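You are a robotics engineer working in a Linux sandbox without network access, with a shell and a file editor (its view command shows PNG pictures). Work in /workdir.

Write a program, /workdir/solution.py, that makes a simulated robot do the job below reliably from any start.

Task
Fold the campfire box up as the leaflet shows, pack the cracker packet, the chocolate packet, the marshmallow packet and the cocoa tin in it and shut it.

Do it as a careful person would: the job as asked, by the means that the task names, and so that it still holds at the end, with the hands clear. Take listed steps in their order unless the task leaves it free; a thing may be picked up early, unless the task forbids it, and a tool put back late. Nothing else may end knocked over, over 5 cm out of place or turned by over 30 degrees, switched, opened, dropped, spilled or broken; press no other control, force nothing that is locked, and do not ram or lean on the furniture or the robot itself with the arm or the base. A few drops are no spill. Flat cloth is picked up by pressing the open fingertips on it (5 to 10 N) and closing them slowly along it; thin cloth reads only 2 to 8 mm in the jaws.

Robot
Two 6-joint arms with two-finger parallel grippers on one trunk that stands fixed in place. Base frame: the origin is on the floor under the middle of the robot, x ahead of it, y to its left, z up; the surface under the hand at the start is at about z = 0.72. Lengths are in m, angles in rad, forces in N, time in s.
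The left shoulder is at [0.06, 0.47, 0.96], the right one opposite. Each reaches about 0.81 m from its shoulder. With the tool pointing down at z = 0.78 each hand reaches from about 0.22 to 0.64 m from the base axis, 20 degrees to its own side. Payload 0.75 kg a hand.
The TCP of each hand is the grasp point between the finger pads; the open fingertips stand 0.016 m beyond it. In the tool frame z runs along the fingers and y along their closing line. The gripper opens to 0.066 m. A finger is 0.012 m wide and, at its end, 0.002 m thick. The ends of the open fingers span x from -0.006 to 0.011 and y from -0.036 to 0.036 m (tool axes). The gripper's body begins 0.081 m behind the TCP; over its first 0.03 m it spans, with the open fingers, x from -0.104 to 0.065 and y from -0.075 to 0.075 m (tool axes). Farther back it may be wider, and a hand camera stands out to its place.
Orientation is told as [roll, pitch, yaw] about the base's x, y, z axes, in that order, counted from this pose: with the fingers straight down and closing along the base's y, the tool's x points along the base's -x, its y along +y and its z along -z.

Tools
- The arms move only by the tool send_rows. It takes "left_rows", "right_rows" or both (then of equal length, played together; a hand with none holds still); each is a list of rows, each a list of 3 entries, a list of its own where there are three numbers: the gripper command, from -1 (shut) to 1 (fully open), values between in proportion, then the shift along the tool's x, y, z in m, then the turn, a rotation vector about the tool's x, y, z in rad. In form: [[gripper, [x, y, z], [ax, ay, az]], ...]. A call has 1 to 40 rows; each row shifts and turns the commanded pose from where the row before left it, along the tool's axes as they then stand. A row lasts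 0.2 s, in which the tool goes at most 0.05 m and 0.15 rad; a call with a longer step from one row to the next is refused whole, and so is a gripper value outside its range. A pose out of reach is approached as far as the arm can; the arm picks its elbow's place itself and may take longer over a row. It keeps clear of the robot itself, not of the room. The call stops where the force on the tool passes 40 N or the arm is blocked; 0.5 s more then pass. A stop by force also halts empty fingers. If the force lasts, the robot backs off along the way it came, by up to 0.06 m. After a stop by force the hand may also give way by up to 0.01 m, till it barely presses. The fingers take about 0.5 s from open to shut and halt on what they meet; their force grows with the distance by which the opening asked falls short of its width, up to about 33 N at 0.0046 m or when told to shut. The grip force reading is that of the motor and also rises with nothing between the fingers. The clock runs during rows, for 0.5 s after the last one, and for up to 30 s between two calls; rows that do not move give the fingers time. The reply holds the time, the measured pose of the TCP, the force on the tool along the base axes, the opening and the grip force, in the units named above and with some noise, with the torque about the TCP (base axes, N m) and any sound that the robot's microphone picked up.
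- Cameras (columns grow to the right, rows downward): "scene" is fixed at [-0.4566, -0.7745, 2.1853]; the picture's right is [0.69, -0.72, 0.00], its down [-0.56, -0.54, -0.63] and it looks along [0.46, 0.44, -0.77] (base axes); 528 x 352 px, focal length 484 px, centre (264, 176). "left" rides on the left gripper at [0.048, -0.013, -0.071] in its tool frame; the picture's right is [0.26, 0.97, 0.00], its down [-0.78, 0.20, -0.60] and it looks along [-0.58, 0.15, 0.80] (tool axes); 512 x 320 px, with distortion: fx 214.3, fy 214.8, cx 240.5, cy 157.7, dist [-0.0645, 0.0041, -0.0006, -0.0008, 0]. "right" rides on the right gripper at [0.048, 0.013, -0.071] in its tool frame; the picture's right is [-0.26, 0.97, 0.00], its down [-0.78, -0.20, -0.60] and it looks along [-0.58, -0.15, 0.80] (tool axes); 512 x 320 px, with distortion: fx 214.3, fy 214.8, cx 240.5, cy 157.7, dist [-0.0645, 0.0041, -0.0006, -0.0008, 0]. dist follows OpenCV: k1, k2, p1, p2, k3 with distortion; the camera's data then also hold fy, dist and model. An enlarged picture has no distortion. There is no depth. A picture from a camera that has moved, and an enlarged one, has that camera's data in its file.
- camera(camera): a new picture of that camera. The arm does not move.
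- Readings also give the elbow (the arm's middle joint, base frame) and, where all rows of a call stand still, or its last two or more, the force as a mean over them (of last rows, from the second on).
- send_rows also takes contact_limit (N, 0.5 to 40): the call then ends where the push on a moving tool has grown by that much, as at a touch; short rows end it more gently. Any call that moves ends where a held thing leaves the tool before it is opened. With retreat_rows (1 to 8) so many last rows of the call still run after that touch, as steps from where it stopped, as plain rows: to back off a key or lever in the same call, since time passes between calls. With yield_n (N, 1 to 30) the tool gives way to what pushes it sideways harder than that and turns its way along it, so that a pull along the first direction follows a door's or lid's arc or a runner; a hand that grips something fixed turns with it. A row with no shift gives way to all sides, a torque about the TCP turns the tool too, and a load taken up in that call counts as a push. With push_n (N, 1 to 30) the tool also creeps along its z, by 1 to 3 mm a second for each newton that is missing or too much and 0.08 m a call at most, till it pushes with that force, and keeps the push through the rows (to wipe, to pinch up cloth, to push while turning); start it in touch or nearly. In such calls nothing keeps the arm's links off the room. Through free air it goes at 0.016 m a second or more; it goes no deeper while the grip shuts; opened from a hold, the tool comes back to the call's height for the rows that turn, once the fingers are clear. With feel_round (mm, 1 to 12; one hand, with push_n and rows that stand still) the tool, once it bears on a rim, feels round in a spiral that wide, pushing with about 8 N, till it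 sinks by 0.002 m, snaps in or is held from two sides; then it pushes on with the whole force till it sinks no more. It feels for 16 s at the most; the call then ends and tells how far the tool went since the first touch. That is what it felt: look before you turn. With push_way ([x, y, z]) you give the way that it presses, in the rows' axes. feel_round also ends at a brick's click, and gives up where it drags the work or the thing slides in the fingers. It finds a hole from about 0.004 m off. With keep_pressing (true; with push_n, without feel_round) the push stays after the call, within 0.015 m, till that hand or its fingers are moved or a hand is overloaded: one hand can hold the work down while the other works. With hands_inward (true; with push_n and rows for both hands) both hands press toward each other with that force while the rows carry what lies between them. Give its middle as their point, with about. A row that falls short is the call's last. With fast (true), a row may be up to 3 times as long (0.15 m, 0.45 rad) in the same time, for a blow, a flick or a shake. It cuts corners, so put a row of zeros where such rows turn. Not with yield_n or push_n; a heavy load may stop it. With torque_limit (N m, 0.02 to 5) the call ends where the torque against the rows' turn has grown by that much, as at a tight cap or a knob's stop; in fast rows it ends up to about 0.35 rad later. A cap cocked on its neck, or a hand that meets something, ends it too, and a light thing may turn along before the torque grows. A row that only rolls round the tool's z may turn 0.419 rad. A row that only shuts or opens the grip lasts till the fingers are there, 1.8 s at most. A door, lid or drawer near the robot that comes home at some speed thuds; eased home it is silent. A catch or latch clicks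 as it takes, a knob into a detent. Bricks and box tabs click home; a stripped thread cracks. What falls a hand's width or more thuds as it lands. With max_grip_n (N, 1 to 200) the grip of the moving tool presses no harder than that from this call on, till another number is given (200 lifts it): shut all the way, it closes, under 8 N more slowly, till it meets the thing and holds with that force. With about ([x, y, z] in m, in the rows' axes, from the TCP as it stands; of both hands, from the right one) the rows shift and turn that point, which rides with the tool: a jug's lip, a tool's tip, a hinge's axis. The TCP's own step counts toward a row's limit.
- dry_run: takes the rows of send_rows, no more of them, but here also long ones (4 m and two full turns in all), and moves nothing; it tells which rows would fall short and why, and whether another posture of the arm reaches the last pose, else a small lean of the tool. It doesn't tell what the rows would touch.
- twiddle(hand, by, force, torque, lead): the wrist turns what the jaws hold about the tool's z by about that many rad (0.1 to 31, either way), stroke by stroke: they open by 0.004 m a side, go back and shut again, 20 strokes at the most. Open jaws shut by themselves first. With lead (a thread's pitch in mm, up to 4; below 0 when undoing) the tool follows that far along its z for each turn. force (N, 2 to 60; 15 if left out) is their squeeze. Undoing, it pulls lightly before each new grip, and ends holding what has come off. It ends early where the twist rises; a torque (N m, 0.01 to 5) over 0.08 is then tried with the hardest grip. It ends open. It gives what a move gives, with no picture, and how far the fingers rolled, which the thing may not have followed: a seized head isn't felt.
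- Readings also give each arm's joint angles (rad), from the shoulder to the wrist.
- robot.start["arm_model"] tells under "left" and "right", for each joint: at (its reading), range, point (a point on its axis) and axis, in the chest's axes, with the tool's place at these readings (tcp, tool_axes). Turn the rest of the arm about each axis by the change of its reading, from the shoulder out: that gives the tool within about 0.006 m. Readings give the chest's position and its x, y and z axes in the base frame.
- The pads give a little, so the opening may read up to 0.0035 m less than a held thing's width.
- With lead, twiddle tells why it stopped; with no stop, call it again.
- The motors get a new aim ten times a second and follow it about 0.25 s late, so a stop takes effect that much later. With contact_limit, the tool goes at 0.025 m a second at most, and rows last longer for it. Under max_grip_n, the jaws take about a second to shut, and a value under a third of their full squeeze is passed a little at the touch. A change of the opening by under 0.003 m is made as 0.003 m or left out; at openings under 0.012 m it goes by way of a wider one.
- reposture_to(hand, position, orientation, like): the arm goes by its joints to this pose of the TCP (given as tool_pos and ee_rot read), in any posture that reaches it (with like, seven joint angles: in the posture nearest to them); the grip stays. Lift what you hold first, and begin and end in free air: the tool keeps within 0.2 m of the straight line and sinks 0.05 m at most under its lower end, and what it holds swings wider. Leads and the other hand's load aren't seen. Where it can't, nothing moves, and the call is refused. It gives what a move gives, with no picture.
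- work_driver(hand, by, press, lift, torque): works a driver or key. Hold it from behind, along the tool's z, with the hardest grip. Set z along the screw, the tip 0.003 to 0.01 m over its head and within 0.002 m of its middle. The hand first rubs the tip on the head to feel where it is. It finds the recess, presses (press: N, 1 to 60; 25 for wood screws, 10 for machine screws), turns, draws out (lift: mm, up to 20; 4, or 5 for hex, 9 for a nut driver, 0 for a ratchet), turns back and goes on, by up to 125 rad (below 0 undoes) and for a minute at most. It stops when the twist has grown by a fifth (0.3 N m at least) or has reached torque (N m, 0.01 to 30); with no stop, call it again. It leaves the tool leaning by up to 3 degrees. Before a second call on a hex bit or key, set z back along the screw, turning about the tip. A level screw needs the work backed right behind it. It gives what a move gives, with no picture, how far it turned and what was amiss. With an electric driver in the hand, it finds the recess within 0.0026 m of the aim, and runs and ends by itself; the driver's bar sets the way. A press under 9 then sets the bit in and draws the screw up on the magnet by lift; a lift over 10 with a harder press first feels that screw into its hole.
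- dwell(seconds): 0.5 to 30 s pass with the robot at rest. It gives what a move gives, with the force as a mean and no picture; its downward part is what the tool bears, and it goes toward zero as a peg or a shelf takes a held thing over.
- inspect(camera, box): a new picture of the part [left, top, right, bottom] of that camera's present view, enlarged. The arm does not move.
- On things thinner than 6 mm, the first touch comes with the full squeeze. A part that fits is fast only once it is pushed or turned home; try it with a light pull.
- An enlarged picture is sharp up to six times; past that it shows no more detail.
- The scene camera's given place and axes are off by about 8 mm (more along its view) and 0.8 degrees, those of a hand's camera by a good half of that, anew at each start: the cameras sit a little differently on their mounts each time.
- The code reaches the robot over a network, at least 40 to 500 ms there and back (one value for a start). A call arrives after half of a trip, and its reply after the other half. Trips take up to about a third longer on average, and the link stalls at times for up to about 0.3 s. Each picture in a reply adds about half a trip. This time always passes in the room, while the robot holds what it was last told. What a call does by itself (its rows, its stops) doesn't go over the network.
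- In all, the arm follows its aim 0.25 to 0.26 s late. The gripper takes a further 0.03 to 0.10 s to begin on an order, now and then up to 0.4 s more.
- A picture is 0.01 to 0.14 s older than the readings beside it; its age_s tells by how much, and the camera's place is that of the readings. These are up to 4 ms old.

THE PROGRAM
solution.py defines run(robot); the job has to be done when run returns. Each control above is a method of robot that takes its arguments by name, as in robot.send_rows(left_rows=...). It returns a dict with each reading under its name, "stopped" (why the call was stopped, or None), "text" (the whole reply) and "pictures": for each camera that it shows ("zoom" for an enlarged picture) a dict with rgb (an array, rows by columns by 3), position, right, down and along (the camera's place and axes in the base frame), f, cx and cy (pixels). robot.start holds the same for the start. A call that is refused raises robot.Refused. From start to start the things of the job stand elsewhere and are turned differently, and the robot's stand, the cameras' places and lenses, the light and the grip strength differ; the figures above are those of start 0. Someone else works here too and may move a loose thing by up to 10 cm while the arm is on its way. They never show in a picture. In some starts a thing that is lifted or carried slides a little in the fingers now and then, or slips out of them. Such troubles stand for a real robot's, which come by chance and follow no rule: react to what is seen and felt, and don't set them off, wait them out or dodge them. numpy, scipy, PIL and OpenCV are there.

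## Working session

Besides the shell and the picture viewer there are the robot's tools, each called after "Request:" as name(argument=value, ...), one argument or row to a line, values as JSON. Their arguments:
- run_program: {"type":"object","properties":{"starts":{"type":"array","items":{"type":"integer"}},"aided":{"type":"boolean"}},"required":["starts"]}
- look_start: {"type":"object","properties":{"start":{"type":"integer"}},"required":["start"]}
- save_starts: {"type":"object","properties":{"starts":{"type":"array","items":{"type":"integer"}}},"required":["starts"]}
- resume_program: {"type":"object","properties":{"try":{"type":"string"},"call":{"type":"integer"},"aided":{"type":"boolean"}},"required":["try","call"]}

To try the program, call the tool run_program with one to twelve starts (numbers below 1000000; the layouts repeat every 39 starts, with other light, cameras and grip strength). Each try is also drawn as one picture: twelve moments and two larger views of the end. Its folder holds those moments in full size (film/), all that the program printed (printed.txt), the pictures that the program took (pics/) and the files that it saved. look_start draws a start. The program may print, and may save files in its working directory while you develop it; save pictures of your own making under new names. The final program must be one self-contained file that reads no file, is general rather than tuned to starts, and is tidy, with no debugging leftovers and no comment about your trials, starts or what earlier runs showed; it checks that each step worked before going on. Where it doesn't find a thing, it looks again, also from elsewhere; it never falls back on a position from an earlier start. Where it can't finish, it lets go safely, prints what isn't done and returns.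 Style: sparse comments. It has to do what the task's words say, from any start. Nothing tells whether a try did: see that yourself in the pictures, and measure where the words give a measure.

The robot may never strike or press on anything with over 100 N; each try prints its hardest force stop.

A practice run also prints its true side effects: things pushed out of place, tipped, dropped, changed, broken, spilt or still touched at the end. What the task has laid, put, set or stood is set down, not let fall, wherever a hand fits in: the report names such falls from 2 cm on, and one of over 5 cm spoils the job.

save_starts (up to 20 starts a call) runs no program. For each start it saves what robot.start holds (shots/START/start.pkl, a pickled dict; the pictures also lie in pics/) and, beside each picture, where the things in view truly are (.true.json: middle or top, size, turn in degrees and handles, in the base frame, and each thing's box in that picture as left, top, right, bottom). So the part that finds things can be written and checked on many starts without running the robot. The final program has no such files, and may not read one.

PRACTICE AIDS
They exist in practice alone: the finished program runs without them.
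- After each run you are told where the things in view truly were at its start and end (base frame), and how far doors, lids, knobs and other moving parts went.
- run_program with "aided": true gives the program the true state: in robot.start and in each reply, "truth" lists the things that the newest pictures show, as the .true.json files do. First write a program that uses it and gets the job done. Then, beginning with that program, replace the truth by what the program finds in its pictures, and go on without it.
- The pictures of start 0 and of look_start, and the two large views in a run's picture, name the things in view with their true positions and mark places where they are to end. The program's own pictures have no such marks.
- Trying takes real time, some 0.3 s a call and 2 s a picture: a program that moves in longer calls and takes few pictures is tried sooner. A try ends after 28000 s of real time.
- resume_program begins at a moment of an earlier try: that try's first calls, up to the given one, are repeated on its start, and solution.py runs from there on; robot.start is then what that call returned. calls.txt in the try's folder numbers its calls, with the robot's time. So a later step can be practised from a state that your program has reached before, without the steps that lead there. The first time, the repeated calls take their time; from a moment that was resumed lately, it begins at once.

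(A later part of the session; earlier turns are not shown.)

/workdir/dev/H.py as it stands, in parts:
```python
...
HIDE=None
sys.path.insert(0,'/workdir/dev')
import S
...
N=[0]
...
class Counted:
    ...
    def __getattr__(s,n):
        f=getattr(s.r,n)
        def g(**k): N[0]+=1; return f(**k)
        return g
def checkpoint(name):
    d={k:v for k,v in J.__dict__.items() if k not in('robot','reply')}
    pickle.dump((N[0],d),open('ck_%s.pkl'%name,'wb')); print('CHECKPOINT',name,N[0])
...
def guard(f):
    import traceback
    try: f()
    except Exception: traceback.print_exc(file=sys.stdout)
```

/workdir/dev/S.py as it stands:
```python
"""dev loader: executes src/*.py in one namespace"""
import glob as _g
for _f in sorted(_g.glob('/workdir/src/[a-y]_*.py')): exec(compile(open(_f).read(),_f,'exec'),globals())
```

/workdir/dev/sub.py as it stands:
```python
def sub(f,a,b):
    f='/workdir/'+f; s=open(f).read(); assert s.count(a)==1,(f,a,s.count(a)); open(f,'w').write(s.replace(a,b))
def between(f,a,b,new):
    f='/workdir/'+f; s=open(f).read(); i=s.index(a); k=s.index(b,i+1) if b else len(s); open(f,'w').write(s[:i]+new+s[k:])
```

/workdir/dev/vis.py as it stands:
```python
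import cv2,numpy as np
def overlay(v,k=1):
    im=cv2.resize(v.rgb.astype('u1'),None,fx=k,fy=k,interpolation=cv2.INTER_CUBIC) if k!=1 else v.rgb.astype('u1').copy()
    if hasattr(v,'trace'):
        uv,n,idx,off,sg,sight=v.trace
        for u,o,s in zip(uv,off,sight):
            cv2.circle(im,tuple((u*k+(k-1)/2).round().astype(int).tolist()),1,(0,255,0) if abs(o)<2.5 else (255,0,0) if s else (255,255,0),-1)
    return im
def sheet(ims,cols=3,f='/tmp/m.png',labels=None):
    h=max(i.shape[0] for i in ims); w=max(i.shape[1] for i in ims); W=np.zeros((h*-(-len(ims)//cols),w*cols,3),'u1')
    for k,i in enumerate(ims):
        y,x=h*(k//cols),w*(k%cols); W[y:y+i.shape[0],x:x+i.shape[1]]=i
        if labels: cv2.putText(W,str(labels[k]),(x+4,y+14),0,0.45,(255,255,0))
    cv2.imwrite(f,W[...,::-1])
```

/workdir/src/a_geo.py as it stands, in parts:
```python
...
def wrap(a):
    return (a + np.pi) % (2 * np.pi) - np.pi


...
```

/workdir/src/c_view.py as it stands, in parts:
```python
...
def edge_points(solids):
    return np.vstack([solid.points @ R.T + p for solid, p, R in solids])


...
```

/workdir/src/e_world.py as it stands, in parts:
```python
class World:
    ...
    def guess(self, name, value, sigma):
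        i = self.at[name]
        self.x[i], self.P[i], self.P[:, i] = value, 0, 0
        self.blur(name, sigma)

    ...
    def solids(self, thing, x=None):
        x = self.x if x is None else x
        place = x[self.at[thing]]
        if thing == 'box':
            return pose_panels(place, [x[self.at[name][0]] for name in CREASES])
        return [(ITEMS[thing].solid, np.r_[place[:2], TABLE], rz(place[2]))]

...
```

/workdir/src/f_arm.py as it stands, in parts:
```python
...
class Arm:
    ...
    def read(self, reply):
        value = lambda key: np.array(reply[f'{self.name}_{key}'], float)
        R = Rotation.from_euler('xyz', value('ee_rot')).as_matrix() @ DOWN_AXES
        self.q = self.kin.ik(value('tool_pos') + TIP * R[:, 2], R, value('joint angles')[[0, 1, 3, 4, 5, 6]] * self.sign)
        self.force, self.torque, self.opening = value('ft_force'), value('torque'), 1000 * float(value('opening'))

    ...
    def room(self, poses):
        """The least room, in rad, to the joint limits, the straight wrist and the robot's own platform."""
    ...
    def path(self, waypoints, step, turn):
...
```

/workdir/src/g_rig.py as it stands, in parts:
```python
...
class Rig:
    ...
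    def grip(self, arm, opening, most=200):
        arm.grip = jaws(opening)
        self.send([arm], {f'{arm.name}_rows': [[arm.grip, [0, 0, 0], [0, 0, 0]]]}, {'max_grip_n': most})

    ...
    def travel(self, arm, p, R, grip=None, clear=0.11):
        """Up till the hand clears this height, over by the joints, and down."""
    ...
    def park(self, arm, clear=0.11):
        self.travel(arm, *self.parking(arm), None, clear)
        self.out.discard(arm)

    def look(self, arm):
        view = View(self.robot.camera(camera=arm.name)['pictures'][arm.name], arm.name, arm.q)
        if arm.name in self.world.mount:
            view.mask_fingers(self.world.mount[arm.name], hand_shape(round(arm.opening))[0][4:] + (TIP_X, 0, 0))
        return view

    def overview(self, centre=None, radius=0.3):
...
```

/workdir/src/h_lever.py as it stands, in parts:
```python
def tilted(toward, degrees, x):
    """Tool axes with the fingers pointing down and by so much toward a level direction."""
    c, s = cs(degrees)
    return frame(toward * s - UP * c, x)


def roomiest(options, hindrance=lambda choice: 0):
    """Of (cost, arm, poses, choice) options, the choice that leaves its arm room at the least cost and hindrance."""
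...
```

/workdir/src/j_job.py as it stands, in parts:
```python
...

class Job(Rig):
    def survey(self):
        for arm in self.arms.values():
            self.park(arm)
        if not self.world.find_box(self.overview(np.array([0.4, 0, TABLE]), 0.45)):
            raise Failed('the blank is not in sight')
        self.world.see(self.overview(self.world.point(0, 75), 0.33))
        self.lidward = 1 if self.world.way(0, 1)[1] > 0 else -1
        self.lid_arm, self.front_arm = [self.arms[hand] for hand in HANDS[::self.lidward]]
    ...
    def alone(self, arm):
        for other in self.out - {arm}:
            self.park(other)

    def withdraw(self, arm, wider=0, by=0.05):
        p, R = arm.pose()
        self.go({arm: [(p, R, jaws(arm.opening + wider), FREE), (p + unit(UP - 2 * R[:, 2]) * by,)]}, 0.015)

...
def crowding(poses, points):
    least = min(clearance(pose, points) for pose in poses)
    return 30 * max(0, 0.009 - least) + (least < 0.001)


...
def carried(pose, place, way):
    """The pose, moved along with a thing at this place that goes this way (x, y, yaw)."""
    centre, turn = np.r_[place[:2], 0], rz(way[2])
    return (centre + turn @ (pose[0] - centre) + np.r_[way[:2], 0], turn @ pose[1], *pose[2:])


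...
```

```bash
cd /workdir; python3 dev/lay.py
```

```text
(no output)
```

View /tmp/m.png

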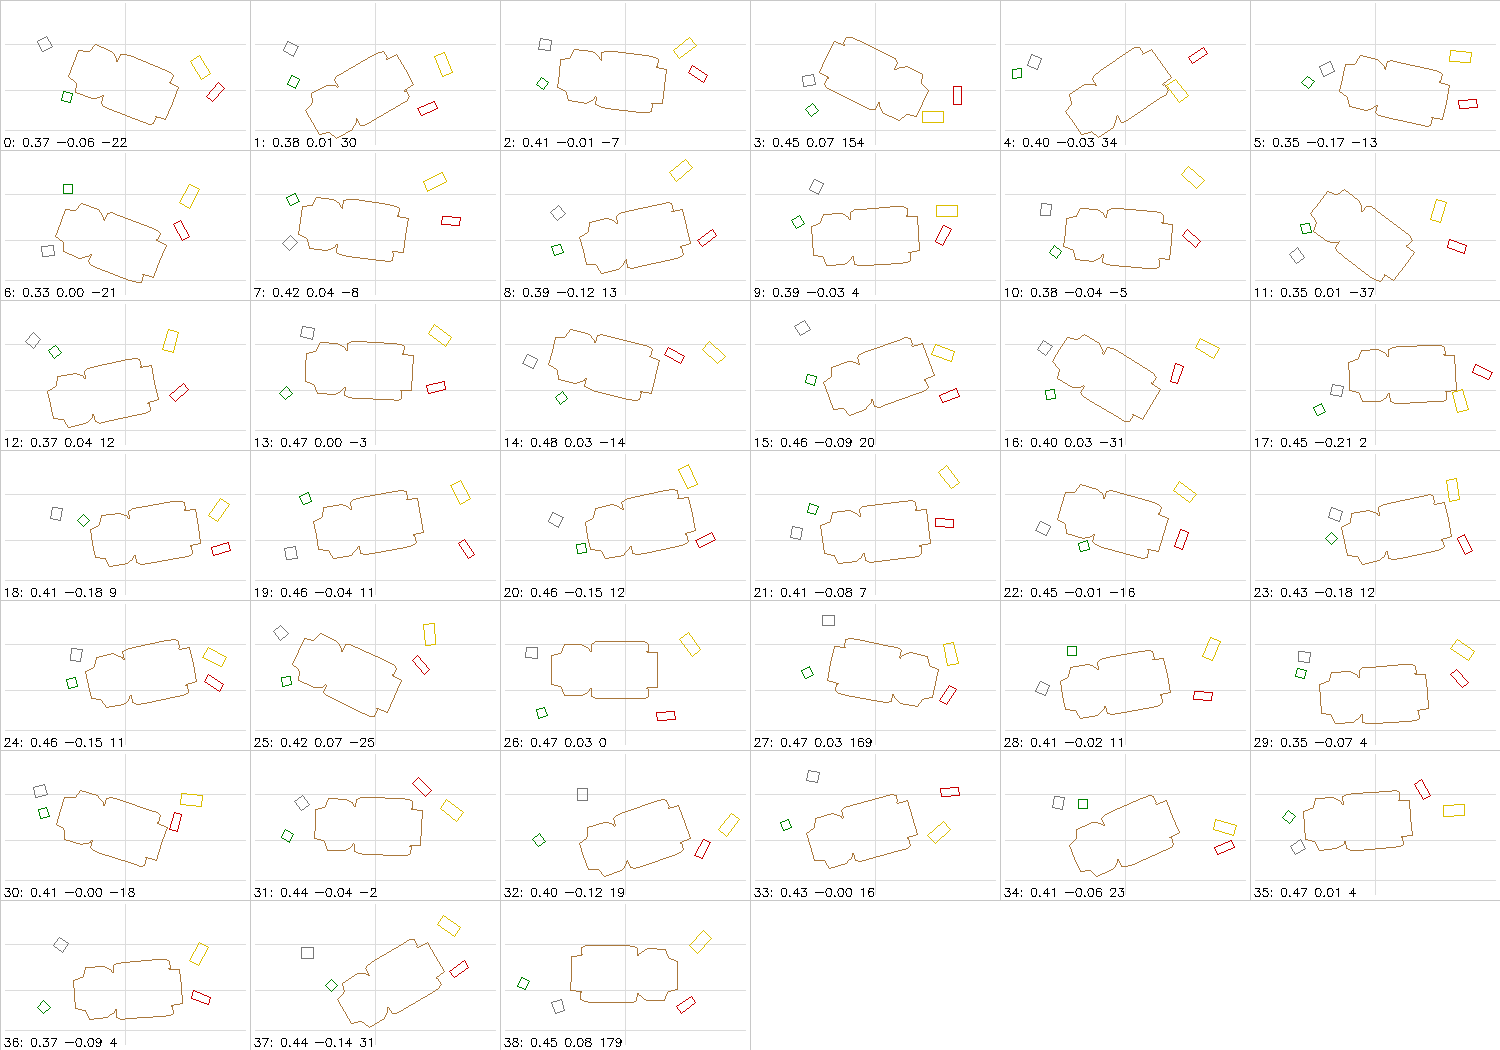

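View /workdir/start0/pics/000_scene.png

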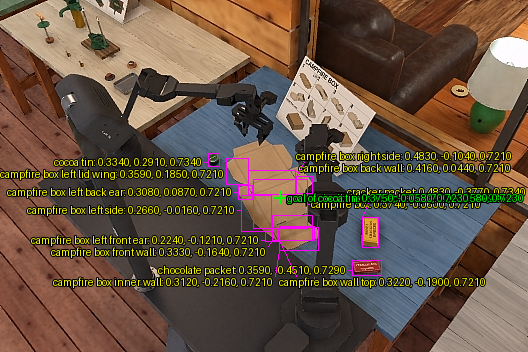

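```bash
cd /workdir; python3 - <<'E'
import sys; sys.path.insert(0,'dev')
from sub import *
sub('src/j_job.py','class Job(Rig):','class Folder(Rig):')
open('src/k_pack.py','w').write('''class Job(Folder):
    def lookouts(self, arm):
        return [(np.array([x, 0.38 * arm.side, 0.97]), DOWN_AXES, 1) for x in (0.26, 0.4, 0.52)]

    def plan_move(self, name, goals, lift, avoid, square=False):
        """The arm, its pose at the item and the item's way, for a hold that suits both ends."""
        item, start, options = ITEMS[name], self.world[name], []
        for yaw in rad(np.arange(0, 360, 30)) if item.round else (start[2], start[2] + np.pi):
            along, across = rz(yaw)[:, 0], rz(yaw)[:, 1]
            for lean in (0, 10, -10, 20, -20, 30, -30, 40, -40):
                for roll in (0,) if square else (0, 7, -7, 14, -14):
                    R = rv(along * rad(roll)) @ tilted(along, lean, -along)
                    depth = min(0.011 + abs(cs(roll)[1]) * item.width / 2, item.height - 0.007)
                    pose = np.r_[start[:2], TABLE + item.height - depth] + along * 0.1 * depth * np.sign(lean), R, 1
                    for arm in self.arms.values():
                        if arm.room([pose]) <= 0:
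                            continue
                        for rank, goal in enumerate(goals):
                            turn = wrap(2 * (goal[2] - yaw)) / 2
                            for turn in (turn, turn - np.pi * np.sign(turn)):
                                way = np.r_[goal[:2] - start[:2], turn]
                                poses = [carried(pose, start, way * t) for t in (0, 0.5, 1)]
                                cost = 0.001 * abs(lean) + 0.005 * abs(roll) + 0.005 * abs(turn) + 0.003 * rank
                                options.append((cost, arm, poses + [raised(p, lift) for p in poses[::-2]], (arm, pose, way, poses)))
        return roomiest(options, lambda choice: crowding([raised(p, z) for p in choice[3][::2] for z in (0, lift)], avoid))[:3]


def raised(pose, by):
    return (pose[0] + UP * by, *pose[1:])
''')
s=open('dev/H.py').read()
s=s.replace("def g(**k): N[0]+=1; return f(**k)","def g(**k):\n            N[0]+=1; r=f(**k); TR.update({t['name']:t for t in r.get('truth',[])}); return r")
s=s.replace("N=[0]\n","N=[0]; TR={}\n")
open('dev/H.py','w').write(s)
E
cat > solution.py <<'E'
import sys,os; sys.path.insert(0,'/workdir/dev')
import H,copy
from H import *
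DATA=[]
def run(robot):
    j=start(robot); guard(lambda:job(j)); pickle.dump(DATA,open('data.pkl','wb'))
def keep(j,tag,view):
    v=copy.copy(view); v.rgb=v.rgb.round().astype('u1'); DATA.append((tag,v,copy.deepcopy(j.world),copy.deepcopy(TR)))
def job(j):
    w=j.world; j.survey(); checkpoint('survey'); keep(j,'scene',j.overview(np.array([0.45,0,TABLE]),0.6))
    for arm in j.arms.values():
        for pose in j.lookouts(arm):
            j.travel(arm,*pose); keep(j,'lookout',j.look(arm))
        j.park(arm)
    for n in ITEMS:
        t=TR[n]; w.guess(n,np.r_[t['centre'][:2],rad(t['yaw'])],0.001)
    for n,item in ITEMS.items():
        others=edge_points([w.solids(o)[0] for o in ITEMS if o!=n]); st=w[n]
        goals=[np.array([x,y*np.sign(st[1]),0]) for y in (0.46,0.52) for x in (0.42,0.5,0.36,0.56)]
        goals=[g for g in goals if np.abs(others[:,:2]-g[:2]).__truediv__([item.length/2+0.015,0.055]).max(1).min()>1][:2]
        t0=time.time()
        try: arm,pose,way=j.plan_move(n,goals,0.04,others)
        except Failed as e: print('NOTE',n,e); continue
        print('NOTE',n,arm.name,'tilt %.0f'%np.degrees(np.arccos(-pose[1][2,2])),way.round(2),'%.1fs'%(time.time()-t0))
        j.alone(arm); j.travel(arm,pose[0]-pose[1][:,2]*0.06,pose[1],1,0.05); keep(j,'hover '+n,j.look(arm))
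        j.go({arm:[(pose[0]-pose[1][:,2]*0.025,)]},0.015); keep(j,'near '+n,j.look(arm))
        t=TR[n]; print('NOTE moved',(np.array(t['centre'][:2])-st[:2]).round(3))
        if np.linalg.norm(np.array(t['centre'][:2])-st[:2])>0.004: continue
        j.go({arm:[pose]},0.008); j.grip(arm,0,5); keep(j,'held '+n,j.look(arm)); held=(*pose[:2],-1)
        try:
            j.go({arm:[raised(held,0.04)]},0.01); keep(j,'lifted '+n,j.look(arm))
            j.go({arm:[raised(carried(held,st,way*t),0.04) for t in np.linspace(0,1,5)]},0.02); keep(j,'over '+n,j.look(arm))
            j.go({arm:[carried(held,st,way)]},0.008)
        except Slipped: pass
        j.grip(arm,arm.opening+7); j.withdraw(arm,0,0.05); keep(j,'put '+n,j.look(arm)); t=TR[n]
        print('NOTE put err',((np.array(t['centre'][:2])-(st+way)[:2])*1000).round(1),t['yaw'],t['tilt']); w.guess(n,st+way,0.001)
E
```

```text
(no output)
```

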